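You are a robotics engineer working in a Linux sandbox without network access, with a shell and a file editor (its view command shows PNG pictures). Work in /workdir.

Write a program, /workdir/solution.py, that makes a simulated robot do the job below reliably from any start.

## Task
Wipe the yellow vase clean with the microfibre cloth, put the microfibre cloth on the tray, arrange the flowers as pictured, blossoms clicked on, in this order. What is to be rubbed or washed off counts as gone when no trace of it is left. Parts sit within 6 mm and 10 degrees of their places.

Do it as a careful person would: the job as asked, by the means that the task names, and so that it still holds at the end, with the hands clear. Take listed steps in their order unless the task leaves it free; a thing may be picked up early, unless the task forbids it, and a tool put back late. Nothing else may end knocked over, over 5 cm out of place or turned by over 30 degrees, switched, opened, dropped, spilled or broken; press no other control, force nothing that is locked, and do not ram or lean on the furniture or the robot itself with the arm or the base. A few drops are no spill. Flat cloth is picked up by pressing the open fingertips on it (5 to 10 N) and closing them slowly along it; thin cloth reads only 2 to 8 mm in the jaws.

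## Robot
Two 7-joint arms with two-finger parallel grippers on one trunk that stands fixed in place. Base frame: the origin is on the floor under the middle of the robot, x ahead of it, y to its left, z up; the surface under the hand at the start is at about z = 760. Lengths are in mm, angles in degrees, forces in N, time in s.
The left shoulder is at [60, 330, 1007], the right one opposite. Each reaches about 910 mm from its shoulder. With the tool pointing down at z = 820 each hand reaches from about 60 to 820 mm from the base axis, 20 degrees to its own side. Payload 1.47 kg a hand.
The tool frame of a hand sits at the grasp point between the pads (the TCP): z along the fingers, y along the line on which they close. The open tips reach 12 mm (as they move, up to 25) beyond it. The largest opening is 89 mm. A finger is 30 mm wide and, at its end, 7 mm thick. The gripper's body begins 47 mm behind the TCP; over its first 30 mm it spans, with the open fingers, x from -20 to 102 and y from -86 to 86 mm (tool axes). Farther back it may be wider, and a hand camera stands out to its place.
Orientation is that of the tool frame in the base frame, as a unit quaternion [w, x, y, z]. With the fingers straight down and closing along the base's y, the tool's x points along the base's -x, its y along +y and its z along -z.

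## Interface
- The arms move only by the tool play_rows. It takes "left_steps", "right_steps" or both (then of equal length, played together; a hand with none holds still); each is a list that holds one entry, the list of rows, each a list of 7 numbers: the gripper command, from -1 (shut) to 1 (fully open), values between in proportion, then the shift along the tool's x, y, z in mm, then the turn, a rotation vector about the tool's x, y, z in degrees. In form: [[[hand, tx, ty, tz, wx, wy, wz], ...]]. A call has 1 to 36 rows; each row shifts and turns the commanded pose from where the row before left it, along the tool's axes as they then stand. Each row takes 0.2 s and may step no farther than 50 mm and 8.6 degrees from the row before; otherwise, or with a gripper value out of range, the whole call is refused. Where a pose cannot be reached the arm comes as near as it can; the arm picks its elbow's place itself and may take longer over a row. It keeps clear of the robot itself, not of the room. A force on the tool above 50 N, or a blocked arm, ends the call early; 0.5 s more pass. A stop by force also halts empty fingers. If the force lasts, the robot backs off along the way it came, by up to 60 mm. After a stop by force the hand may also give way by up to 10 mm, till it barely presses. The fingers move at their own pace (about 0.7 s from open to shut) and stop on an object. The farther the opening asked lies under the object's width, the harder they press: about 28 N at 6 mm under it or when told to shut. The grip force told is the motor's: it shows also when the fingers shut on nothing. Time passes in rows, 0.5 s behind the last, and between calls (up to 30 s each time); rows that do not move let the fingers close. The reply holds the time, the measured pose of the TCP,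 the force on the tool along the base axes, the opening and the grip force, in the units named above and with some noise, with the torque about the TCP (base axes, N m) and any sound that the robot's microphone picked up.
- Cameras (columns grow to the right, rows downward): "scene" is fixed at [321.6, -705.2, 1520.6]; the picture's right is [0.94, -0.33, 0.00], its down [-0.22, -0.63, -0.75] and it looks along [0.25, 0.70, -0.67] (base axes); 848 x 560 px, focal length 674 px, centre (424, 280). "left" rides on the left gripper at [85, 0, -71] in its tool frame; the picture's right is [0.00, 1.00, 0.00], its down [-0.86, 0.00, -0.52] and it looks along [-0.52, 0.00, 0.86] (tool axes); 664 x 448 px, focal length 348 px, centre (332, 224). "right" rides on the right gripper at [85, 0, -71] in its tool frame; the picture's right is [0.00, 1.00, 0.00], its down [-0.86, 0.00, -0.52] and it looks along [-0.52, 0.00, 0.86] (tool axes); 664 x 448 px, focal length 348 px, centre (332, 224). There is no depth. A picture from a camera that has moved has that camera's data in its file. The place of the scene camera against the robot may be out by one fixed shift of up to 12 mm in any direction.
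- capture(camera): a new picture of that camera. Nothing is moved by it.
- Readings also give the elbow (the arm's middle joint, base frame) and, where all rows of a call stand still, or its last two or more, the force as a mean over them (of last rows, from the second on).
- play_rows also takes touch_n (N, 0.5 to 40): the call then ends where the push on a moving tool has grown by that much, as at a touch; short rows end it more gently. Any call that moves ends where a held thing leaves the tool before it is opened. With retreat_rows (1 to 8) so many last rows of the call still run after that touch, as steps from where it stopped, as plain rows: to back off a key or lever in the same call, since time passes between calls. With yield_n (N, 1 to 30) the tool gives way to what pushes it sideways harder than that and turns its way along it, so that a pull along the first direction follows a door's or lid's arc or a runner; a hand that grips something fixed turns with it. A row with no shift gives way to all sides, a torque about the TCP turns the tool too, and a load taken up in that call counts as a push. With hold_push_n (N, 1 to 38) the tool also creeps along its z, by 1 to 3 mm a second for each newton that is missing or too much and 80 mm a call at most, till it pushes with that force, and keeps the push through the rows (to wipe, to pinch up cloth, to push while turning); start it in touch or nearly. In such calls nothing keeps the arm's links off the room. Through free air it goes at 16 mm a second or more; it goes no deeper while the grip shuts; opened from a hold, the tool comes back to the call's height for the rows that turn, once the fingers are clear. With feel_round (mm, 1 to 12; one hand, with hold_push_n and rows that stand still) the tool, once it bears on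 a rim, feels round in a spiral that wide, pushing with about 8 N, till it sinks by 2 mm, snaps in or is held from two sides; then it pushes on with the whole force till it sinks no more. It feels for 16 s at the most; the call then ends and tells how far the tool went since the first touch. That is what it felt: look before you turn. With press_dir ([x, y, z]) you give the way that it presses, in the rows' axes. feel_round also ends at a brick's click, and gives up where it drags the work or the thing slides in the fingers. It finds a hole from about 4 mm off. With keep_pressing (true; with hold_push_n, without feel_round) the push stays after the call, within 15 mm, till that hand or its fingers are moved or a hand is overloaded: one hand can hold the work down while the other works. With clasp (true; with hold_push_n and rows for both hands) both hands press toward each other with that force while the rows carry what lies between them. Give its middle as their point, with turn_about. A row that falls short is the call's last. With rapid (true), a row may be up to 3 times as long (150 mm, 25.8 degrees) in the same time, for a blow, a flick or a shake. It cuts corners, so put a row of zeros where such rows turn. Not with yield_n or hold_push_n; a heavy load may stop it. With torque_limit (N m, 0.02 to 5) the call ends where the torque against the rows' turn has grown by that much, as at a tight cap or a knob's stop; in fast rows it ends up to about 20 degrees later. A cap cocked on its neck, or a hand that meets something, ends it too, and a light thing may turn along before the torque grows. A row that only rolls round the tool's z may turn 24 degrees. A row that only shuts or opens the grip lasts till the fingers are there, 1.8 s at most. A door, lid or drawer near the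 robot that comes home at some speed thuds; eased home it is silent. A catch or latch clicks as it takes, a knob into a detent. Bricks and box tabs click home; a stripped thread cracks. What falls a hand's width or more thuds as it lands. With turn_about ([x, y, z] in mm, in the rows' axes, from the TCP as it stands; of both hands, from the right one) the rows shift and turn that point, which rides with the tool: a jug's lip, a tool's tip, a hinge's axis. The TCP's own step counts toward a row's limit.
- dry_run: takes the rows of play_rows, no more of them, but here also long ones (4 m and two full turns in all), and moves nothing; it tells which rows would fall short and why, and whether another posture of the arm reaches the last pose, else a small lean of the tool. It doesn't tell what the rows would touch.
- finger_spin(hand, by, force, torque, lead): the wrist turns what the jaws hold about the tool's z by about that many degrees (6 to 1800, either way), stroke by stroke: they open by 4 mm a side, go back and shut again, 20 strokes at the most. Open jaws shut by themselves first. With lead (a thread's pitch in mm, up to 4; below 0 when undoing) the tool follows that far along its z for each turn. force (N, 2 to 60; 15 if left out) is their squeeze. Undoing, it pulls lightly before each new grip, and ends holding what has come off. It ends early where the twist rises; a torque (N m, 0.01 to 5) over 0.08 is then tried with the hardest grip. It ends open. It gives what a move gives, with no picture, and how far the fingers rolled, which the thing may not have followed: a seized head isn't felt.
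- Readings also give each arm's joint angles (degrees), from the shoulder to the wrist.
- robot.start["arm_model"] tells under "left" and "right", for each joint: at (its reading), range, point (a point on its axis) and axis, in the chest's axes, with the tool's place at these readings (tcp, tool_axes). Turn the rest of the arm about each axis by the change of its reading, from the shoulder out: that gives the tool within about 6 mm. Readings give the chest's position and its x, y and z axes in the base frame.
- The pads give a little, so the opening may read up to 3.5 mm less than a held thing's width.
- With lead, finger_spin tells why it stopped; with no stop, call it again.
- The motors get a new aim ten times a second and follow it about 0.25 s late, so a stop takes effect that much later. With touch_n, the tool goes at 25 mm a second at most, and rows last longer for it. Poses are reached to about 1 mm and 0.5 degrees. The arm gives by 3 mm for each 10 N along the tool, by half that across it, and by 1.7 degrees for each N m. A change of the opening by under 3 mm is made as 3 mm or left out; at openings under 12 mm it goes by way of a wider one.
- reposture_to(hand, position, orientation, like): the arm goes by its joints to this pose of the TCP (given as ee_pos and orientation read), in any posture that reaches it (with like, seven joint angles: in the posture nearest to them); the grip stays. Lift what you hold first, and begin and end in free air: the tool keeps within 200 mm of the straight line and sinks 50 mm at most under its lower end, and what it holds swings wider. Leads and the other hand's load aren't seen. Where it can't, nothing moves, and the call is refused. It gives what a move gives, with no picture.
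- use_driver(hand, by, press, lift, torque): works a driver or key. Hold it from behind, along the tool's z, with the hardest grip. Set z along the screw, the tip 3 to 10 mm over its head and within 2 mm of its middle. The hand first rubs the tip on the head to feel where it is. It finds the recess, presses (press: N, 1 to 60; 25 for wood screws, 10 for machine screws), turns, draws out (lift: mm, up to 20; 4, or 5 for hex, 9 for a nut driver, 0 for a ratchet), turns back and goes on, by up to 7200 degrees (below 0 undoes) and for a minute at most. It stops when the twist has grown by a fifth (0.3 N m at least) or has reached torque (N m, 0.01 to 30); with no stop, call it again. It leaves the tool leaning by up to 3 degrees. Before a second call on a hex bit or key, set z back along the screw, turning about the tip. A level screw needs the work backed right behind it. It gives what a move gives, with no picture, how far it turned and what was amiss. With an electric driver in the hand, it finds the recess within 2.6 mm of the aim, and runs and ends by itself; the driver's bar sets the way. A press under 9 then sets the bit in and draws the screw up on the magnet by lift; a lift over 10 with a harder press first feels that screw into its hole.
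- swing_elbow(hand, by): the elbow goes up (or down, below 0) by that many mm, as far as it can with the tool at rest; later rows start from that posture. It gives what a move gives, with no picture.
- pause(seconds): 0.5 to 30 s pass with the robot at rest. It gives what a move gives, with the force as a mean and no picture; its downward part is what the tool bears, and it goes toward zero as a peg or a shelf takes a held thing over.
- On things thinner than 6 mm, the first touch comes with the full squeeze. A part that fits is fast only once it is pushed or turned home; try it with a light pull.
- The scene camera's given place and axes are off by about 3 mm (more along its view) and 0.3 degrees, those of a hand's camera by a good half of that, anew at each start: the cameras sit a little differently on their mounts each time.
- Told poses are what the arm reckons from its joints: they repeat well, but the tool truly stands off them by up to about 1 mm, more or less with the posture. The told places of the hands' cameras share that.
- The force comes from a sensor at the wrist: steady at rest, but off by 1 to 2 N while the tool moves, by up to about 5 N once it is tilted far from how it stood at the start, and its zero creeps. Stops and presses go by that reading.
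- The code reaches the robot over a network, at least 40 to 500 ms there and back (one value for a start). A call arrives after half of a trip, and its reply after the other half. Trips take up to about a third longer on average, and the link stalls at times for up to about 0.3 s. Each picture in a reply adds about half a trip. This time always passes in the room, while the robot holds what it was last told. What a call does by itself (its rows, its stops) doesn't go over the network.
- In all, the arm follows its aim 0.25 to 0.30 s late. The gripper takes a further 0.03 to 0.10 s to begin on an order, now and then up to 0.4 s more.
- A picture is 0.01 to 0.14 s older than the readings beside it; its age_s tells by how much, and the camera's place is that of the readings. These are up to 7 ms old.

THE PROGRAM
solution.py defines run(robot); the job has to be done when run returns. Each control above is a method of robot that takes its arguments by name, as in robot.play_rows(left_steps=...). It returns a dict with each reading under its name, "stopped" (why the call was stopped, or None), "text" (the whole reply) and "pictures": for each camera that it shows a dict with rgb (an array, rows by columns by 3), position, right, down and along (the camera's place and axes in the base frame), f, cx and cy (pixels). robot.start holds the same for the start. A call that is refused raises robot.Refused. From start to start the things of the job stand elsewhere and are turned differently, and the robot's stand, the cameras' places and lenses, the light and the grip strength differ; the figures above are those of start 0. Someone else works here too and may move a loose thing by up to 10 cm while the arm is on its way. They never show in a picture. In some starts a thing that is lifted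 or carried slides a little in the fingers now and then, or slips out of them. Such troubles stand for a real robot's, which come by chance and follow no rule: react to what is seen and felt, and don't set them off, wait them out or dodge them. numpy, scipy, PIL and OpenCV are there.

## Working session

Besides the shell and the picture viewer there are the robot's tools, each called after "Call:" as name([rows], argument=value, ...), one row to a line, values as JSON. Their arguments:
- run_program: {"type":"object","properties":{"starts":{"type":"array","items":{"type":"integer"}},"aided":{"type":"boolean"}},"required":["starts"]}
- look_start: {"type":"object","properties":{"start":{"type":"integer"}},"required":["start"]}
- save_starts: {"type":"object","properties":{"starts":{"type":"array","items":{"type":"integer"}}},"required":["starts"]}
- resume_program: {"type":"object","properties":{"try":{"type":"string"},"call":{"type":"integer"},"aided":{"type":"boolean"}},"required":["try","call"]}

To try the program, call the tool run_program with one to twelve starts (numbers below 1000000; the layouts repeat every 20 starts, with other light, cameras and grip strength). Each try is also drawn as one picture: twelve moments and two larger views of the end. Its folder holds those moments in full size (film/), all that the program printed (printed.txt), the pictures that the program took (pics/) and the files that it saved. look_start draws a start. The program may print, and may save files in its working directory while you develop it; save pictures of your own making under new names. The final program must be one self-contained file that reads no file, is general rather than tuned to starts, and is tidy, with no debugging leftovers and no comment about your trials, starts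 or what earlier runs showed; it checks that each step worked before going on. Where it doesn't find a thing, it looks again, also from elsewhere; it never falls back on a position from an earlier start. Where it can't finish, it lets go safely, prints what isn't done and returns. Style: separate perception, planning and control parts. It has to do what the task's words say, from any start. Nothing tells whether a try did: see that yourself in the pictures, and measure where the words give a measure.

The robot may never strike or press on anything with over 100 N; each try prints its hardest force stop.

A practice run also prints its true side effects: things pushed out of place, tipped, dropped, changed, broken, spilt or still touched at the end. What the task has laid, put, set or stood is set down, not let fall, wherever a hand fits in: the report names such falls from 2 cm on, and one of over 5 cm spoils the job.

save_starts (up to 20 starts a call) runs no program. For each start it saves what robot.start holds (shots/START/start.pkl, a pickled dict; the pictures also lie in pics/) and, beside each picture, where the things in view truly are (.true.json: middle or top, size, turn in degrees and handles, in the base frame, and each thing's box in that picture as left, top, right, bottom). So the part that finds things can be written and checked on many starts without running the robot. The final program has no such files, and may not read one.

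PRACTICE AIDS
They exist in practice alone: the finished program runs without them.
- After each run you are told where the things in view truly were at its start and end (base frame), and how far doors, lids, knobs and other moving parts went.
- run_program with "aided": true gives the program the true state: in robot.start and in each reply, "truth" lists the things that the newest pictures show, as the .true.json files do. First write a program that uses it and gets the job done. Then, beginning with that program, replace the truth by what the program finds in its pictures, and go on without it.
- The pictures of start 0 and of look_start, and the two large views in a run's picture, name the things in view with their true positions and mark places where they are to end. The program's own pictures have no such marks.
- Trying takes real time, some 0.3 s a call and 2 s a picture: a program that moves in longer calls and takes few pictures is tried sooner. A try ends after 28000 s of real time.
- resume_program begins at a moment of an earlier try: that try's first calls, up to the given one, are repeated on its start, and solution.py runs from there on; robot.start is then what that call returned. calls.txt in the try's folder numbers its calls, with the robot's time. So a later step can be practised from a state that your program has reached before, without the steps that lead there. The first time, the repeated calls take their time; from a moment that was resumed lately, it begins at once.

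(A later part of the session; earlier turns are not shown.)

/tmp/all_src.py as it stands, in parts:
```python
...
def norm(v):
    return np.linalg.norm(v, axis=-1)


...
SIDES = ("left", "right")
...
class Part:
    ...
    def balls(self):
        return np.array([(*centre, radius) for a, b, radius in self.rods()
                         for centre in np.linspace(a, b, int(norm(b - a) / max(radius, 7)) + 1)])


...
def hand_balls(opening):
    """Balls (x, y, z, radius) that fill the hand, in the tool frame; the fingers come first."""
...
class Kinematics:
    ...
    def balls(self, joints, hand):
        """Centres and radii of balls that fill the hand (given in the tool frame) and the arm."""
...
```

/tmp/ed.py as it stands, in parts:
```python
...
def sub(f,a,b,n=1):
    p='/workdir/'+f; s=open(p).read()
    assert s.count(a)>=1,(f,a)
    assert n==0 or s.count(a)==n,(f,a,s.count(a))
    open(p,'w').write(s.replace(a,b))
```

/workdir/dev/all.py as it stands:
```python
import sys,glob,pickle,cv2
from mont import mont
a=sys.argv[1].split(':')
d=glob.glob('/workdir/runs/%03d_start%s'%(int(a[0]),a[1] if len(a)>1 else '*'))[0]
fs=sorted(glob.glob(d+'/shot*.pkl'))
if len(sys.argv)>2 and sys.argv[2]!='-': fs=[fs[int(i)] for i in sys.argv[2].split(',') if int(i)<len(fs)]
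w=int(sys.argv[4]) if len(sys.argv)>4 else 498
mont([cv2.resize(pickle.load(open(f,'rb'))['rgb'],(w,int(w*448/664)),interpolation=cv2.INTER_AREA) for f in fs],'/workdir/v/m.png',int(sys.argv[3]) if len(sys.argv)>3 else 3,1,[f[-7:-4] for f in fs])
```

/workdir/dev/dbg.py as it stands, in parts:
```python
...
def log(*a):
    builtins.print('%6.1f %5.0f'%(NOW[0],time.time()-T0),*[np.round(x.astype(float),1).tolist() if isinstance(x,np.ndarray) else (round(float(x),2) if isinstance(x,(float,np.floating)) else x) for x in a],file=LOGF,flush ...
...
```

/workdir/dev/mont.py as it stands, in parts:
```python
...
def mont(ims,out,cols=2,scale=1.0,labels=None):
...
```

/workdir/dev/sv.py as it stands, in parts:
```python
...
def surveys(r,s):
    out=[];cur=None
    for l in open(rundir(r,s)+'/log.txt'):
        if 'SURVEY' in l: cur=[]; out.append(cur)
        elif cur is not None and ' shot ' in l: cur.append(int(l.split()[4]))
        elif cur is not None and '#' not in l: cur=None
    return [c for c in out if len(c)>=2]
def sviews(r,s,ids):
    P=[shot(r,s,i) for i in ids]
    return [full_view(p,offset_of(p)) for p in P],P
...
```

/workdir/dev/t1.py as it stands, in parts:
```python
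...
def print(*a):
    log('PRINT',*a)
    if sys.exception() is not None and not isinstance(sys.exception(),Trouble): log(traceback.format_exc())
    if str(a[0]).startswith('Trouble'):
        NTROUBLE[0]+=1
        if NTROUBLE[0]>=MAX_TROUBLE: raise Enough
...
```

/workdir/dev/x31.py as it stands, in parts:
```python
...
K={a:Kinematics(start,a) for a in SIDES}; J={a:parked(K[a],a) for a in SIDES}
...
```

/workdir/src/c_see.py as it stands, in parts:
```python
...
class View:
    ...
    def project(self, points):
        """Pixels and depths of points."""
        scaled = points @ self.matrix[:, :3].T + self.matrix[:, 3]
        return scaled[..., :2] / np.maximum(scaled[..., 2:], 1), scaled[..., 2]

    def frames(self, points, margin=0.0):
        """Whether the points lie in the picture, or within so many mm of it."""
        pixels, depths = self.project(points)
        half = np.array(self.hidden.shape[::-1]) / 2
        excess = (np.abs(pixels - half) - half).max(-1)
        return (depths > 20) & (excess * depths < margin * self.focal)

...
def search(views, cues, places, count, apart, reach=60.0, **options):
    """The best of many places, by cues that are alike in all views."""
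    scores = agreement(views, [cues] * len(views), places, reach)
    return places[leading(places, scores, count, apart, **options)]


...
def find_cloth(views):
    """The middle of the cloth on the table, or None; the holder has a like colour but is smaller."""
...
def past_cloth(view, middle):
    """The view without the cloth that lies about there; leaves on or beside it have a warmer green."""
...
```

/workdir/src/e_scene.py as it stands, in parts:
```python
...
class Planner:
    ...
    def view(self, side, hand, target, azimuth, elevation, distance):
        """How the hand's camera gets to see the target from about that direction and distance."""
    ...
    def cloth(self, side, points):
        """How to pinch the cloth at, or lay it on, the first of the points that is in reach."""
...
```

```bash
cd /workdir; for f in runs/02[2-7]_start*/log.txt; do grep -B1 -A3 REFUSED $f | grep "#" | awk -v f=$(basename $(dirname $f)) '{print f, $0}' | cut -c1-150 ; done | grep -B1 -A1 REFUSED | sed 's/F \[[^]]*\] //; s/reposture_to it found no way there; nothing moved//' | head -150
```

```text
022_start1004  108.0   349    #41 repo r [326.9, -22.2, 1123.8] w 12.8 q [86, -28, -6, 137, -68, 80, -164]   
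022_start1004  108.0   355    #REFUSED 
022_start1004  110.9   379    #42 repo r [201.5, 23.1, 1042.0] w 12.8 q [92, -14, 8, 135, -57, 87, -146]   
022_start1004  110.9   384    #REFUSED 
022_start1004  110.9   388    #REFUSED 
022_start1004  110.9   392    #REFUSED 
022_start1004  113.6   407    #43 play r [182.6, 23.4, 1029.2] w 12.8 q [93, -12, 10, 135, -55, 88, -143]   
--
022_start1004  575.0  1972    #291 repo r [370.3, 119.7, 1174.8] w 4.9 q [41, -18, 13, 123, 18, 27, -18]   
022_start1004  575.0  1973    #REFUSED 
022_start1004  577.4  1978    #292 repo r [334.5, 182.5, 1004.0] w 4.9 q [54, 0, 11, 135, 20, -4, -13]   
--
022_start1007  657.4  2380    #372 repo l [369.4, -152.3, 940.5] w 11.6 q [42, 15, 4, 141, -33, -38, 19]   
022_start1007  657.4  2382    #REFUSED 
022_start1007  659.2  2386    #373 repo l [514.4, -8.2, 981.3] w 11.6 q [36, 0, -5, 140, -26, -10, 15]   
--
022_start1007  662.8  2394    #375 repo l [385.1, 364.5, 1076.0] w 11.6 q [8, -42, -18, 138, 4, 70, -7]   
022_start1007  940.5  2973    #REFUSED 
022_start1007  940.5  2973    #REFUSED 
022_start1007  944.0  2978    #577 repo r [483.0, -265.6, 848.8] w 0.0 q [2, -5, 6, 151, 21, 18, 89]   stopped (right hand): the h
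022_start1011  120.5   320    #54 play l [749.2, 282.9, 932.0] w 14.1 q [5, 53, -2, 44, 2, 83, 78]   
022_start1011  120.5   325    #REFUSED 
022_start1011  123.8   364    #55 repo l [655.7, 360.7, 1000.7] w 12.9 q [-14, 34, -2, 68, 30, 92, 117]   
--
022_start1011  167.1   888    #72 repo l [495.2, 414.8, 898.2] w 10.4 q [-27, 20, -11, 119, 58, 87, 126]   
022_start1011  167.1   892    #REFUSED 
022_start1011  169.9   919    #73 repo l [594.9, 309.9, 937.5] w 9.2 q [-7, 26, -4, 89, 30, 84, 57]   
--
023_start1000  134.5   388    #55 repo l [683.2, 223.6, 1060.7] w 12.0 q [6, 27, 3, 68, 2, 78, -21]   
023_start1000  134.5   393    #REFUSED 
023_start1000  137.8   424    #56 repo l [596.5, 292.5, 945.9] w 10.9 q [-7, 23, -2, 94, 33, 79, 54]   
--
023_start1000  142.8   479    #58 repo l [508.0, 231.9, 900.7] w 9.9 q [-12, 9, 0, 134, 74, 69, 130]   
023_start1010 1288.7  3373    #REFUSED 
023_start1010 1296.2  3381    #793 repo l [375.5, -74.0, 844.1] w 32.9 q [63, 35, -3, 89, -18, 82, 42]   
--
023_start1010 1300.6  3391    #795 repo l [357.8, 86.9, 857.3] w 32.9 q [67, 33, -6, 106, -33, 98, 151]   
023_start1015  472.5  1625    #REFUSED 
023_start1015  475.1  1629    #319 repo r [442.5, 151.2, 984.4] w 6.0 q [54, 12, 0, 107, -16, 39, -52]   
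023_start1015  475.1  1629    #REFUSED 
023_start1015  476.6  1632    #320 repo r [409.8, 174.0, 972.1] w 6.0 q [56, 8, -2, 124, -14, 8, -22]   
--
023_start1015  644.8  1990    #460 repo r [169.6, -580.0, 1150.4] w 22.0 q [-65, -36, -1, 119, 0, 98, 0]   
023_start1015  644.8  1991    #REFUSED 
023_start1015  647.0  1995    #461 repo l [278.5, -203.6, 992.7] w 11.5 q [61, 0, 7, 131, 7, 9, 37]   
--
023_start1017  316.0  1263    #193 repo l [137.6, 506.6, 1210.9] w 88.9 q [-65, -45, 0, 112, 0, 113, 1]   
023_start1017  316.0  1263    #REFUSED 
023_start1017  318.2  1267    #194 repo l [261.8, 423.1, 1238.1] w 88.9 q [-23, -13, 0, 84, -1, 140, -51]   
023_start1017  318.2  1267    #REFUSED 
023_start1017  320.5  1271    #195 repo l [304.7, 346.4, 1246.0] w 88.9 q [-11, 3, 8, 70, -2, 154, -76]   
023_start1017  320.5  1271    #REFUSED 
023_start1017  320.5  1271    #REFUSED 
023_start1017  323.4  1276    #196 play l [316.8, 303.1, 1248.5] w 88.9 q [-32, 16, 50, 63, 1, 161, -73]   
023_start1017  323.4  1276    #REFUSED 
023_start1017  325.2  1279    #197 play l [320.6, 251.0, 1249.1] w 88.9 q [-22, 29, 61, 57, 11, 166, -60]   
--
024_start110  460.3  1147    #319 repo r [170.4, -580.6, 1149.9] w 22.1 q [-65, -36, -1, 119, 0, 98, 0]   
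024_start110  460.3  1149    #REFUSED 
024_start110  462.9  1153    #320 repo l [621.2, -88.8, 930.9] w 11.5 q [37, 32, 1, 88, -11, 38, -100]   
--
024_start112  207.8   642    #152 repo l [513.6, -214.4, 1026.2] w 11.6 q [36, 20, 15, 107, -7, 3, -32]   
024_start112  207.8   643    #REFUSED 
024_start112  210.2   648    #153 repo l [633.2, -62.0, 1019.5] w 11.6 q [25, 26, 9, 83, 8, 48, 46]   
--
024_start515  442.5  1216    #352 repo r [169.9, -579.9, 1150.2] w 22.0 q [-66, -36, 0, 119, 0, 98, 0]   
024_start515  442.5  1216    #REFUSED 
024_start515  444.3  1220    #353 repo l [475.8, -193.9, 963.6] w 11.6 q [44, 41, 7, 60, 7, 77, -85]   
--
024_start515  942.4  2313    #729 repo r [609.1, -30.0, 1170.8] w 33.2 q [28, 20, 6, 63, -13, 80, -155]   
024_start515  942.4  2314    #REFUSED 
024_start515  943.9  2318    #730 repo r [513.3, 126.4, 1014.6] w 33.2 q [32, 41, 14, 53, 6, 89, -132]   
--
025_start1012  176.5  1108    #71 repo l [584.3, 264.5, 900.3] w 10.0 q [-16, 28, 1, 107, 62, 81, 135]   
025_start1012  176.5  1112    #REFUSED 
025_start1012  179.3  1146    #72 repo l [596.1, 234.8, 992.6] w 9.6 q [-4, 21, 2, 88, 31, 84, 65]   
--
025_start1012  184.3  1206    #74 repo l [733.5, 58.7, 931.2] w 9.2 q [21, 53, 2, 45, -3, 73, 8]   
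025_start1012 1178.0  3273    #REFUSED 
025_start1012 1180.6  3276    #739 repo r [243.4, -350.7, 1171.4] w 50.0 q [-5, -60, 2, 128, -3, 101, 16]   
--
025_start1024  140.0   961    #60 repo l [168.6, 580.1, 1150.2] w 88.9 q [-66, -36, 0, 119, 0, 98, 0]   
025_start1024  140.0   968    #REFUSED 
025_start1024  140.0   969    #REFUSED 
025_start1024  140.0   970    #REFUSED 
025_start1024  141.6   981    #61 repo r [194.1, 21.2, 901.7] w 12.0 q [94, 4, 7, 139, -60, 80, -125]   
025_start1024  141.6   982    #REFUSED 
025_start1024  142.6   991    #62 play r [179.9, 17.0, 900.7] w 12.0 q [95, 4, 8, 139, -58, 81, -124]   
--
025_start1030  549.7  1909    #362 repo l [588.6, 7.1, 1028.8] w 11.6 q [6, 44, 16, 56, 37, 97, -75]   
025_start1030  549.7  1909    #REFUSED 
025_start1030  551.3  1912    #363 repo l [560.6, 31.7, 1018.1] w 11.6 q [20, 38, 6, 55, 13, 102, -106]   
--
026_start1046  833.6  2294    #601 repo r [632.6, -103.2, 1134.4] w 31.6 q [32, 3, -19, 102, 43, 46, 115]   
026_start1046  833.6  2294    #REFUSED 
026_start1046  836.6  2300    #602 repo r [584.5, -13.6, 1089.2] w 31.6 q [32, 16, -8, 82, 22, 71, 13]   
--
026_start1051  167.7   957    #72 repo l [504.6, 478.2, 902.0] w 11.5 q [-39, 29, -4, 104, 52, 94, 128]   
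026_start1051  167.7   959    #REFUSED 
026_start1051  170.4   989    #73 repo l [565.3, 442.0, 991.0] w 8.4 q [-23, 22, -2, 86, 28, 92, 45]   
--
026_start1051  558.2  1794    #357 repo l [169.3, 579.8, 1150.0] w 22.0 q [-65, -37, -1, 119, 0, 98, 0]   
026_start1051  558.2  1795    #REFUSED 
026_start1051  560.5  1799    #358 repo r [627.9, -88.5, 942.7] w 11.5 q [6, 41, 10, 66, 23, 86, -93]   
--
026_start1054  949.0  2435    #641 repo r [609.6, -59.7, 917.3] w 32.4 q [19, 44, 2, 62, 14, 88, 92]   
026_start1054  949.0  2436    #REFUSED 
026_start1054  951.5  2440    #642 repo r [551.5, 28.8, 1037.2] w 32.4 q [40, 39, -4, 48, -2, 100, 21]   
026_start1054  951.5  2442    #REFUSED 
026_start1054  953.4  2445    #643 repo r [508.4, 62.8, 1107.9] w 32.4 q [49, 37, -4, 42, -11, 106, -14]   
--
026_start1057  632.7  1785    #338 repo l [169.8, 579.5, 1150.3] w 22.0 q [-65, -36, -1, 119, 0, 98, 0]   
026_start1057  632.7  1787    #REFUSED 
026_start1057  635.8  1792    #339 repo r [506.9, -37.5, 1007.1] w 11.2 q [22, 16, -3, 93, 34, 82, -85]   
--
027_start1064  136.1   910    #60 repo l [169.7, 580.5, 1150.0] w 88.9 q [-66, -36, 0, 118, 0, 98, 0]   
027_start1064  136.1   914    #REFUSED 
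027_start1064  136.1   916    #REFUSED 
027_start1064  136.1   917    #REFUSED 
027_start1064  137.8   927    #61 repo r [202.7, 38.1, 949.1] w 11.3 q [89, 0, 11, 137, -62, 83, -130]   
027_start1064  137.8   929    #REFUSED 
027_start1064  140.7   954    #62 play r [182.1, 42.9, 995.4] w 11.3 q [20, 44, 101, 130, -80, 128, -121]   
027_start1064  140.7   955    #REFUSED 
027_start1064  141.7   962    #63 play r [181.9, 43.0, 995.1] w 11.3 q [20, 44, 101, 130, -80, 128, -121]   
027_start1064  142.5   970    #64 play r [181.9, 43.0, 995.1] w 11.3 q [20, 44, 101, 130, -80, 128, -121]   
027_start1064  143.8   992    #REFUSED 
027_start1064  143.8   993    #REFUSED 
027_start1064  143.8   994    #REFUSED 
027_start1064  146.0  1003    #66 repo r [188.6, 19.5, 948.2] w 11.3 q [16, 44, 99, 138, -80, 122, -117]   
027_start1064  146.0  1004    #REFUSED 
027_start1064  146.9  1011    #67 play r [185.8, 16.9, 948.3] w 11.3 q [16, 44, 100, 138, -79, 122, -117]   
027_start1064  147.8  1019    #68 play r [185.8, 15.3, 948.4] w 11.3 q [16, 44, 100, 138, -79, 122, -117]   
027_start1064  148.6  1032    #REFUSED 
027_start1064  151.4  1053    #70 repo r [301.9, -159.9, 954.5] w 11.3 q [20, 7, 48, 128, -40, 106, -118]   
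--
027_start1064  490.1  1792    #338 repo l [435.7, -301.5, 957.1] w 11.7 q [60, 30, -1, 102, -6, 0, -11]   
027_start1064  490.1  1793    #REFUSED 
027_start1064  492.1  1797    #339 repo l [472.5, -213.3, 979.4] w 11.7 q [54, 30, 1, 78, -8, 56, -57]   
--
027_start1072  366.2  1506    #229 repo l [582.0, -296.1, 1022.4] w 11.5 q [47, 41, 4, 75, -2, 11, -35]   
027_start1072  366.2  1507    #REFUSED 
027_start1072  368.8  1512    #230 repo l [664.9, -101.6, 1017.0] w 11.5 q [30, 38, 5, 64, 11, 54, 44]   
--
027_start1072  531.7  1830    #356 repo r [544.3, 21.8, 1074.2] w 11.2 q [50, 4, -30, 123, -75, -25, 21]   
027_start1072  531.7  1831    #REFUSED 
027_start1072  531.7  1831    #REFUSED 
027_start1072  533.0  1834    #357 repo r [639.5, -39.9, 1092.1] w 11.2 q [43, 7, -26, 116, -62, -10, 30]   
--
027_start1078 1109.5  2802    #736 repo r [312.4, 120.7, 850.3] w 32.9 q [71, 14, -5, 124, -29, 38, -72]   
027_start1078 1109.5  2802    #REFUSED 
```

```bash
cd /workdir/dev; cat > tr.py <<'EOF'
from x31 import *
import re
rows=[]
for f in sorted(glob.glob('/workdir/runs/02[2-7]_start*/log.txt')):
    L=open(f).read().split('\n')
    for i,l in enumerate(L):
        m=re.search(r'#\d+ (repo|play) ([lr]) \[([^\]]*)\].* q \[([^\]]*)\]',l)
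        if m: rows.append((f.split('/')[-2],l.split()[0],m[1],m[2],np.array(eval(m[3])),np.array(eval(m[4]),float),'REFUSED' in L[i-1]))
print(len(rows))
out=[]
for side in SIDES:
    R=[r for r in rows if r[3]==side[0]]; Q=np.array([r[5] for r in R])
    c,rad=K[side].balls(Q,hand_balls(12)); d=norm(c[...,:2])-rad; j=d.argmin(1)
    for r,dd,jj,cc in zip(R,d.min(1),j,c): out.append((dd,r[0],r[1],r[2],side,r[4].round().tolist(),cc[jj].round().tolist(),float(rad[jj]),r[6]))
out.sort(key=lambda x:x[0]); seen=collections.Counter()
for o in out[:400]:
    k=(o[1],o[3],o[8]); seen[k]+=1
    if seen[k]<=2: print('%.0f'%o[0],*o[1:])
EOF
python tr.py | head -50; cat > cm6.py <<'EOF'
from sv import *
tiles=[]
for r,s,first in (('027','1061',150),('023','1015',312)):
  ids=[i for i in surveys(r,s) if i[0]==first][0]; V,P=sviews(r,s,ids); c=find_cloth(V)
  for v,p in zip(V,P):
    if not v.frames(c,-20): continue
    w=past_cloth(v,c); im=p['rgb'].copy(); im[w.hidden>0]=im[w.hidden>0]//2+np.uint8((0,0,90))
    q=v.project(c)[0].round().astype(int); h=110
    tiles.append(cv2.resize(cv2.copyMakeBorder(im,400,400,400,400,0)[q[1]+400-h:q[1]+400+h,q[0]+400-h:q[0]+400+h],(370,370)))
mont(tiles,'/workdir/v/m.png',4,1.0)
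EOF
python cm6.py
```

```text
28383
-66 025_start1024 141.6 repo right [194.0, 21.0, 902.0] [-4.0, 5.0, 1069.0] 72.0 True
-66 025_start1024 144.2 play right [194.0, 21.0, 901.0] [-4.0, 5.0, 1069.0] 72.0 False
-64 027_start1064 137.8 repo right [203.0, 38.0, 949.0] [1.0, 8.0, 1102.0] 72.0 True
-63 027_start1064 146.0 repo right [189.0, 20.0, 948.0] [-9.0, -1.0, 1109.0] 72.0 True
-59 027_start1064 146.9 play right [186.0, 17.0, 948.0] [-12.0, -3.0, 1113.0] 72.0 True
-59 027_start1064 147.8 play right [186.0, 15.0, 948.0] [-12.0, -3.0, 1113.0] 72.0 False
-58 027_start1064 148.6 play right [188.0, 21.0, 948.0] [-14.0, 1.0, 1113.0] 72.0 False
-56 025_start1024 142.6 play right [180.0, 17.0, 901.0] [-16.0, 2.0, 1069.0] 72.0 True
-56 025_start1024 143.4 play right [180.0, 16.0, 901.0] [-16.0, 2.0, 1069.0] 72.0 False
-53 024_start113 523.4 repo right [205.0, 164.0, 1065.0] [16.0, -11.0, 1088.0] 72.0 False
-52 027_start1064 99.3 repo right [222.0, 26.0, 902.0] [20.0, -1.0, 1065.0] 72.0 False
-50 022_start1004 110.9 repo right [202.0, 23.0, 1042.0] [1.0, -22.0, 1193.0] 72.0 True
-49 022_start1004 117.2 play right [199.0, 24.0, 1042.0] [-5.0, -23.0, 1193.0] 72.0 False
-47 022_start1004 113.6 play right [183.0, 23.0, 1029.0] [-17.0, -19.0, 1182.0] 72.0 True
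-45 025_start1024 103.5 repo right [220.0, 29.0, 903.0] [25.0, 9.0, 1069.0] 72.0 False
-44 022_start1004 114.8 play right [183.0, 23.0, 1030.0] [-17.0, -22.0, 1187.0] 72.0 False
-41 027_start1064 140.7 play right [182.0, 43.0, 995.0] [-23.0, 21.0, 1150.0] 72.0 True
-36 025_start1024 101.9 repo right [187.0, -43.0, 1122.0] [4.0, -18.0, 1217.0] 55.0 False
-14 025_start1008 704.0 play left [154.0, 165.0, 810.0] [55.0, 17.0, 1000.0] 72.0 False
-14 027_start1065 336.5 play left [202.0, 78.0, 828.0] [48.0, -8.0, 1059.0] 62.0 False
-12 025_start1008 702.5 play left [150.0, 207.0, 869.0] [42.0, 18.0, 997.0] 58.0 False
-11 027_start1075 840.0 repo left [128.0, -4.0, 1136.0] [60.0, 12.0, 1385.0] 72.0 False
-10 024_start505 202.9 play left [207.0, 90.0, 829.0] [60.0, -16.0, 1009.0] 72.0 False
-8 025_start1035 654.6 repo left [70.0, 48.0, 987.0] [49.0, 12.0, 1233.0] 58.0 False
-7 027_start1075 896.1 repo left [71.0, 50.0, 986.0] [49.0, 12.0, 1234.0] 58.0 False
6 027_start1065 335.4 repo left [233.0, 46.0, 826.0] [68.0, -3.0, 1114.0] 62.0 False
9 025_start1005 262.6 play left [215.0, 84.0, 843.0] [71.0, -3.0, 1083.0] 62.0 False
12 027_start1065 337.9 play left [234.0, 45.0, 826.0] [74.0, -5.0, 1117.0] 62.0 False
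14 024_start505 199.3 repo left [233.0, 54.0, 819.0] [74.0, 17.0, 1122.0] 62.0 False
15 025_start1035 790.1 repo right [132.0, -34.0, 1051.0] [83.0, -25.0, 1305.0] 72.0 False
19 024_start505 204.8 play left [235.0, 53.0, 819.0] [80.0, 15.0, 1125.0] 62.0 False
23 025_start1008 701.4 repo left [197.0, 165.0, 846.0] [93.0, 20.0, 1032.0] 72.0 False
23 025_start1005 261.6 repo left [236.0, 50.0, 819.0] [85.0, -5.0, 1117.0] 62.0 False
25 025_start1005 265.2 repo left [238.0, 48.0, 822.0] [87.0, -2.0, 1122.0] 62.0 False
27 025_start1008 706.9 repo left [194.0, 184.0, 829.0] [91.0, 39.0, 1017.0] 72.0 False
27 024_start505 207.5 repo left [239.0, 48.0, 821.0] [89.0, -2.0, 1122.0] 62.0 False
29 022_start1004 119.1 repo right [311.0, -20.0, 1102.0] [87.0, -3.0, 1220.0] 58.0 False
29 025_start1005 263.9 play left [237.0, 50.0, 819.0] [91.0, -4.0, 1117.0] 62.0 False
32 027_start1065 340.2 repo left [243.0, 49.0, 821.0] [94.0, -2.0, 1122.0] 62.0 False
37 022_start1006 289.0 play left [461.0, -246.0, 833.0] [104.0, 81.0, 1163.0] 95.0 False
37 023_start1000 1483.4 repo right [375.0, 281.0, 858.0] [85.0, -101.0, 1196.0] 95.0 False
38 026_start1046 332.3 play left [466.0, -253.0, 848.0] [112.0, 71.0, 1145.0] 95.0 False
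38 022_start1006 290.7 play left [467.0, -293.0, 839.0] [117.0, 63.0, 1126.0] 95.0 False
39 022_start1006 293.5 repo left [464.0, -298.0, 839.0] [123.0, 52.0, 1091.0] 95.0 False
43 023_start1002 440.8 play right [338.0, 311.0, 1057.0] [112.0, -80.0, 1160.0] 95.0 False
43 022_start1006 284.6 repo left [468.0, -291.0, 839.0] [122.0, 64.0, 1126.0] 95.0 False
43 026_start1046 331.1 repo left [468.0, -299.0, 839.0] [128.0, 51.0, 1086.0] 95.0 False
43 026_start1046 333.6 play left [467.0, -299.0, 840.0] [128.0, 51.0, 1086.0] 95.0 False
43 026_start1046 335.2 repo left [466.0, -300.0, 840.0] [128.0, 51.0, 1086.0] 95.0 False
```

View /workdir/v/m.png

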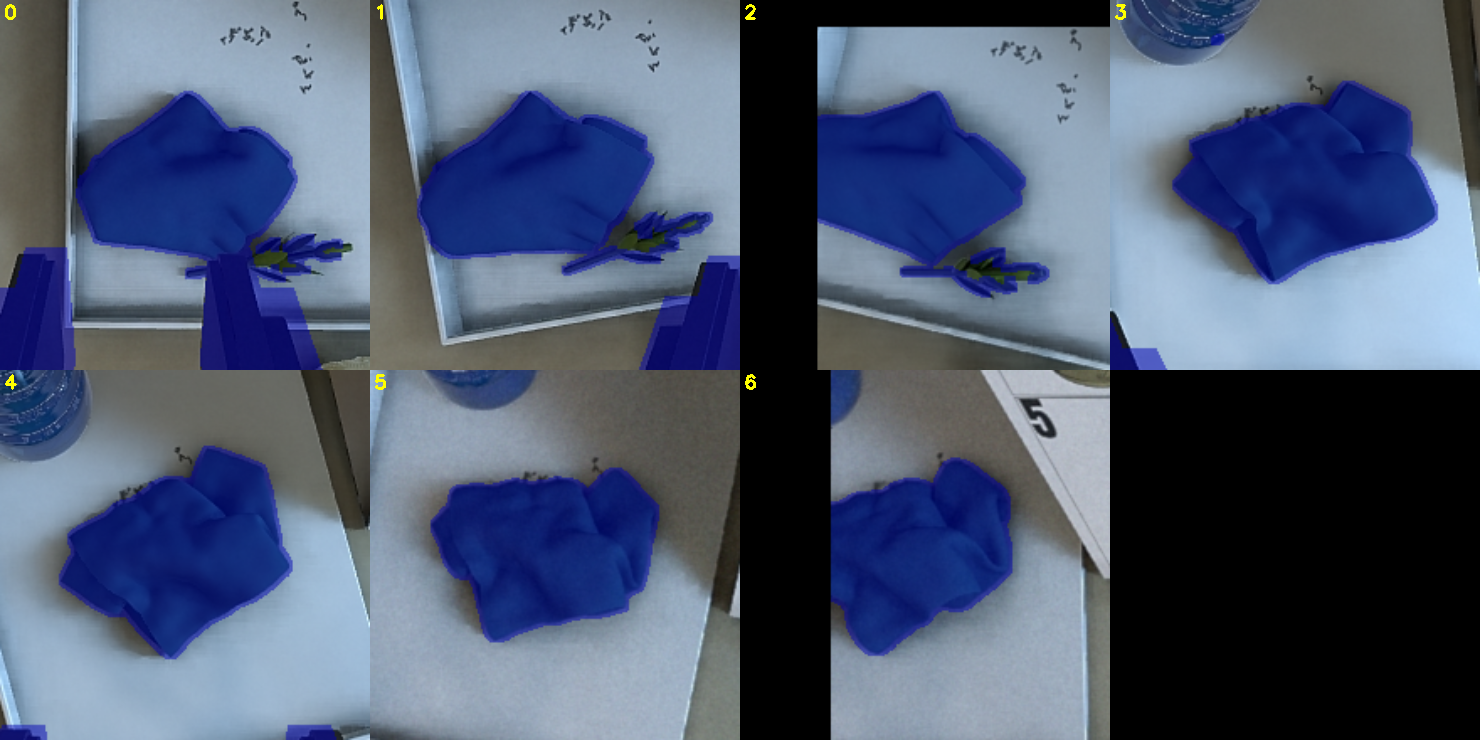

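```bash
cd /workdir; ls; ls dev | head -200 | tr '\n' ' '; echo; wc -l src/*.py; grep -n "def past_cloth" -A32 src/c_see.py; grep -n "def screened" -A32 src/e_scene.py
```

```text
__pycache__
dev
pics
runs
shots
solution.py
src
src_bak1
src_bak10
src_bak2
src_bak3
src_bak4
src_bak5
src_bak6
src_bak7
src_bak8
src_bak9
start0
v
all.py am.py base0.py build.sh cc.py cc2.py cc3.py cfg.py ck.py cm.py cm2.py cm3.py cm4.py cm5.py cm6.py dbg.py ds.py e1.py e10.py e11.py e2.py e3.py e4.py e5.py e6.py e7.py e8.py e9.py fv.py g1.py g2.py g3.py g4.py g5.py h1.py h2.py hb.py hb2.py hb3.py hb4.py hb5.py hb6.py hb7.py hb8.py k1.py k2.py k3.py k4.py k5.py kin0.py lg.sh lint.py mock.py mock0.py mocks.sh mont.py mv.py p1.py p2.py p3.py p4.py p5.py p6.py p7.py p8.py p9.py pc.py pc2.py pl.py pr.py pv.py q1.py q2.py s1.py sh.py sk.py sl.py st.py sv.py sv2.py sv3.py t1.py t2.py t3.py t4.py t5.py tb.py tb2.py tr.py vasetruth.py w1.py wh.py wh.sh wh2.py x13.py x14.py x15.py x16.py x17.py x18.py x19.py x20.py x21.py x22.py x23.py x30.py x31.py x9.py 
   144 src/a_head.py
   127 src/b_shapes.py
   712 src/c_see.py
   245 src/d_plan.py
   595 src/e_scene.py
   140 src/f_arm.py
   185 src/g_cell.py
   569 src/h_job.py
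  2717 total
555:def past_cloth(view, middle):
556-    """The view without the cloth that lies about there; leaves on or beside it have a warmer green."""
557-    heap = middle + np.vstack([ring(2 * CLOTH_RADIUS, 5), ring(1.5 * CLOTH_RADIUS, CLOTH_HEIGHT)])
558-    past, warmth = view.without([heap]), view.map("warm")
559-    green = (past.hidden > view.hidden) & (view.map("green") > 0.5)
560-    cloth = green & (warmth < np.median(np.append(warmth[green], 0)) + 0.3)
561-    past.hidden = view.hidden | cv2.dilate(cloth.astype(np.uint8), np.ones((5, 5), np.uint8))
562-    return past
563-
564-
565-def find_parts(views, kind, points, count):
566-    """Up to so many parts of a kind, the clearest first; each is blanked out before the next is looked for."""
567-    best = {"holder": holder_finder, "sprig": sprig_finder}.get(kind, blossom_finder)(views, kind, points)
568-    found = []
569-    for _ in range(count):
570-        part = Part(kind, *best(views))
571-        if part.score < FAINT:
572-            break
573-        if kind == "sprig" or all(norm(part.middle() - other.middle()) > 20 for other in found):
574-            found.append(part)
575-        views = blanked(views, part_pieces([part]))
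576-    return found
577-
578-
579-def refit_part(views, part, size=1.0):
580-    """The part as the views show it near its pose."""
581-    spread = {"holder": (3, 3, 3, 4, 4, 5), "sprig": (3, 3, 3, 4, 4, 0)}.get(part.kind, (2.5, 2.5, 2.5, 4, 4, 8))
582-    return Part(part.kind, *fit(views, PART_LOOKS[part.kind], part.place, np.multiply(spread, size),
583-                                PART_MIDDLES[part.kind]))
584-
585-
586-def track(views, look, place, spread, pivot, across=None):
587-    """The pose of a thing that was last known at that place, and its agreement; it may have slid far."""
117:    def screened(self, views, kind):
118-        """The views without what might be mistaken for a loose part of that kind."""
119-        if self.cloth is not None and kind not in BLOSSOM_LOOKS:
120-            views = [past_cloth(view, self.cloth) for view in views]
121-        return blanked(views, [carry(self.ground.leaflet, LEAFLET_FACE), *part_pieces(self.mounted()),
122-                               *(carry(self.vase, piece) for piece in VASE_LOOK.pieces)])
123-
124-
125-def blossom_colour(tube):
126-    return "pink" if tube else "white"
127-
128-
129-# =============================================================================
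130-# Planning: grasps
131-# =============================================================================
132-@dataclass(frozen=True)
133-class Grip:
134-    """A way to hold a thing."""
135-    name: str
136-    use: str         # what the hand can do with the thing then: "mount", "pass", "rest" or only "shove" it
137-    opening: float   # with which the fingers come and go
138-    widths: tuple    # between which the shut fingers read if they hold it
139-    heights: tuple   # of the gripped spot on the thing's axis, the best first
140-    depths: tuple    # of the fingertips beyond that spot, the best first
141-    slack: tuple     # how far it may sit off in the fingers: across, between them, along its axis, and turns
142-    cost: float = 0.0
143-    graze: float = 0.0  # how much deeper the fingertips go, unless they meet the ground
144-
145-    def reach(self):
146-        return finger_reach(np.mean(self.widths))
147-
148-    def holds(self, azimuths, leans):
149-        """Tool poses that come down on the thing's axis, leaning with the camera on the lower side."""
```

```bash
cd /workdir; cat dev/cm3.py; echo ------; cat dev/cm6.py; echo -----; cat /tmp/ed.py; cat dev/build.sh; cat dev/cfg.py
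```

```text
from sv import *
part=int(sys.argv[1]); jobs=[]
for r,s,ids in all_surveys(['022','023','025','026','027']): jobs.append((r,s,ids))
first={}
for r,s,ids in jobs: first.setdefault((r,s),ids)
jobs=[j for j in jobs if j[2]!=first[j[:2]]]
last={}
for j in jobs: last[j[:2]]=j
jobs=list(last.values())+[j for j in jobs if j[1]=='1061'][:4]
for r,s,ids in jobs[part::2]:
    V,P=sviews(r,s,ids); T=[t for p in P for t in p['truth'] or []]
    g=Ground.find(sviews(r,s,first[(r,s)])[0]); vase=[t for t in T if 'yellow' in t['name']][0]['centre']
    sc=Scene(g,pose((vase[0],vase[1],760.))); sc.cloth=find_cloth(V)
    out=[]
    for kind in ('sprig','holder'):
        W=blanked(sc.screened(V,kind),[np.array(vase)+np.vstack([ring(45,60),ring(95,215)])])
        for p in find_parts(W,kind,sc.spots_for(kind,4,sc.cloth,90),1):
            d=min([norm(p.middle()-t['centre']) for t in T if kind in t['name']] or [999]); out.append('%s %.2f off %.0f z%.0f'%(kind,p.score,d,p.middle()[2]))
    print(r,s,ids[0],out,flush=True)
------
from sv import *
tiles=[]
for r,s,first in (('027','1061',150),('023','1015',312)):
  ids=[i for i in surveys(r,s) if i[0]==first][0]; V,P=sviews(r,s,ids); c=find_cloth(V)
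  for v,p in zip(V,P):
    if not v.frames(c,-20): continue
    w=past_cloth(v,c); im=p['rgb'].copy(); im[w.hidden>0]=im[w.hidden>0]//2+np.uint8((0,0,90))
    q=v.project(c)[0].round().astype(int); h=110
    tiles.append(cv2.resize(cv2.copyMakeBorder(im,400,400,400,400,0)[q[1]+400-h:q[1]+400+h,q[0]+400-h:q[0]+400+h],(370,370)))
mont(tiles,'/workdir/v/m.png',4,1.0)
-----
import re
def sub(f,a,b,n=1):
    p='/workdir/'+f; s=open(p).read()
    assert s.count(a)>=1,(f,a)
    assert n==0 or s.count(a)==n,(f,a,s.count(a))
    open(p,'w').write(s.replace(a,b))
#!/bin/bash
# build.sh [dev files...]
cd /workdir/src; out=${OUT:-/workdir/solution.py}
cat [a-h]_*.py > $out
for f in "$@"; do echo >> $out; cat /workdir/dev/$f >> $out; done
python -m py_compile $out && wc -l $out
MAX_TROUBLE=12
NO_WIPE=lambda s:100<=s<1000
NO_FLOWERS=lambda s:s<100
```

```bash
cd /workdir; cat > /tmp/e.py <<'EOF'
exec(open('/tmp/ed.py').read())
sub('src/c_see.py','''    cloth = green & (warmth < np.median(np.append(warmth[green], 0)) + 0.3)
    past.hidden = view.hidden | cv2.dilate(cloth.astype(np.uint8), np.ones((5, 5), np.uint8))
''','''    cloth = (green & (warmth < np.median(np.append(warmth[green], 0)) + 0.3)).astype(np.uint8)
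    broad = cv2.erode(cloth, np.ones((3, 3), np.uint8))
    past.hidden = view.hidden | cv2.dilate(broad, np.ones((7, 7), np.uint8))
''')
EOF
python /tmp/e.py; cat dev/sv.py | head -40; cd dev; OUT=/workdir/dev/all.py ./build.sh; python cm6.py
```

```text
from x31 import *
import re,os
def surveys(r,s):
    out=[];cur=None
    for l in open(rundir(r,s)+'/log.txt'):
        if 'SURVEY' in l: cur=[]; out.append(cur)
        elif cur is not None and ' shot ' in l: cur.append(int(l.split()[4]))
        elif cur is not None and '#' not in l: cur=None
    return [c for c in out if len(c)>=2]
def sviews(r,s,ids):
    P=[shot(r,s,i) for i in ids]
    return [full_view(p,offset_of(p)) for p in P],P
def all_surveys(runs):
    for r in runs:
        for d in sorted(glob.glob(f'/workdir/runs/{r}_start*')):
            s=d.split('start')[-1]
            if os.path.exists(d+'/log.txt'):
                for ids in surveys(r,s): yield r,s,ids
if __name__=='__main__':
    A=list(all_surveys(['021','022','023','024','025'])); print(len(A))
    for ids in surveys('025','1012'):
        V,P=sviews('025','1012',ids); print(ids)
        for n,f in (('stand',find_stand),('tray',find_tray),('leaflet',find_leaflet),('bottle',find_bottle)):
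            p,sc=f(V); print('  ',n,origin(p),round(yaw(p)),round(sc,2))
        look,cor=TRAY_LOOK,top_corners(TRAY_SIZE); cue = Cue(look.colour, *border(cor, 18))
        for st in search(V, [cue], turned(spots(22), turn(Z, np.arange(0,180,10))), 8, 60, look.reach, points=cor)[:4]:
            p,sc=fit(V,look,st,(14, 14, 0, 0, 0, 6), widths=(12, 10, 8, 6, 5, 4, 3, 2, 2, 1.5),stiffness=0.002); print('      ',origin(p),round(yaw(p)),round(sc,2))
    for n in range(20):
        f=f'/workdir/v/scene{n}.pkl'
        if os.path.exists(f):
            g=pickle.load(open(f,'rb'))['ground']; T=inverse(g['table'])
            print(n,origin(g['table'])[:2],round(yaw(g['table'])),*[(k,origin(T@g[k])[:2].round().tolist(),round(yaw(T@g[k]))) for k in('stand','tray','leaflet','bottle')])
2718 /workdir/dev/all.py
```

View /workdir/v/m.png

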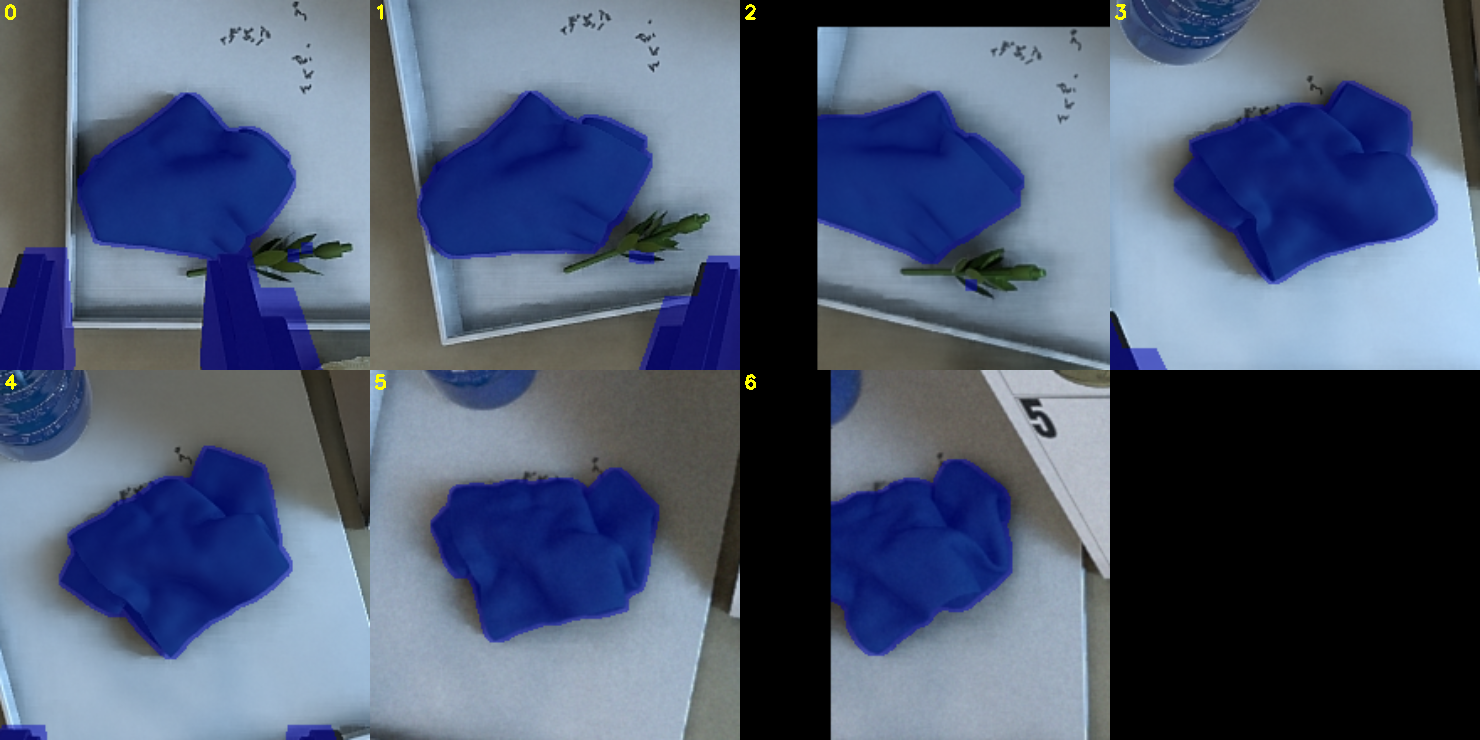

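```bash
cd /workdir/dev; export OMP_NUM_THREADS=1; (timeout 560 python cm3.py 0 > /tmp/c0.txt 2>&1 &) ; timeout 560 python cm3.py 1 > /tmp/c1.txt 2>&1; sleep 5; cat /tmp/c0.txt /tmp/c1.txt
```

```text
022 1001 189 []
022 1006 136 []
022 1009 150 []
023 1000 178 []
023 1010 140 []
023 1015 312 []
023 1023 136 []
025 1005 87 []
025 1012 207 []
025 1018 127 []
025 1030 176 []
026 1042 182 []
026 1049 133 []
026 1057 204 []
027 1064 138 []
027 1072 170 []
027 1075 186 []
027 1061 55 ['sprig 0.66 off 7 z771']
027 1061 150 ['sprig 0.55 off 5 z774']
022 1003 126 []
022 1007 153 []
022 1014 171 []
023 1002 193 []
023 1013 191 []
023 1017 187 []
023 1029 121 []
025 1008 241 []
025 1016 81 []
025 1021 177 []
025 1033 184 []
026 1043 170 []
026 1051 182 []
027 1061 251 ['sprig 0.62 off 6 z773']
027 1070 191 []
027 1073 134 []
027 1078 194 []
027 1061 137 ['sprig 0.50 off 6 z783']
027 1061 167 ['sprig 0.66 off 6 z773']
```

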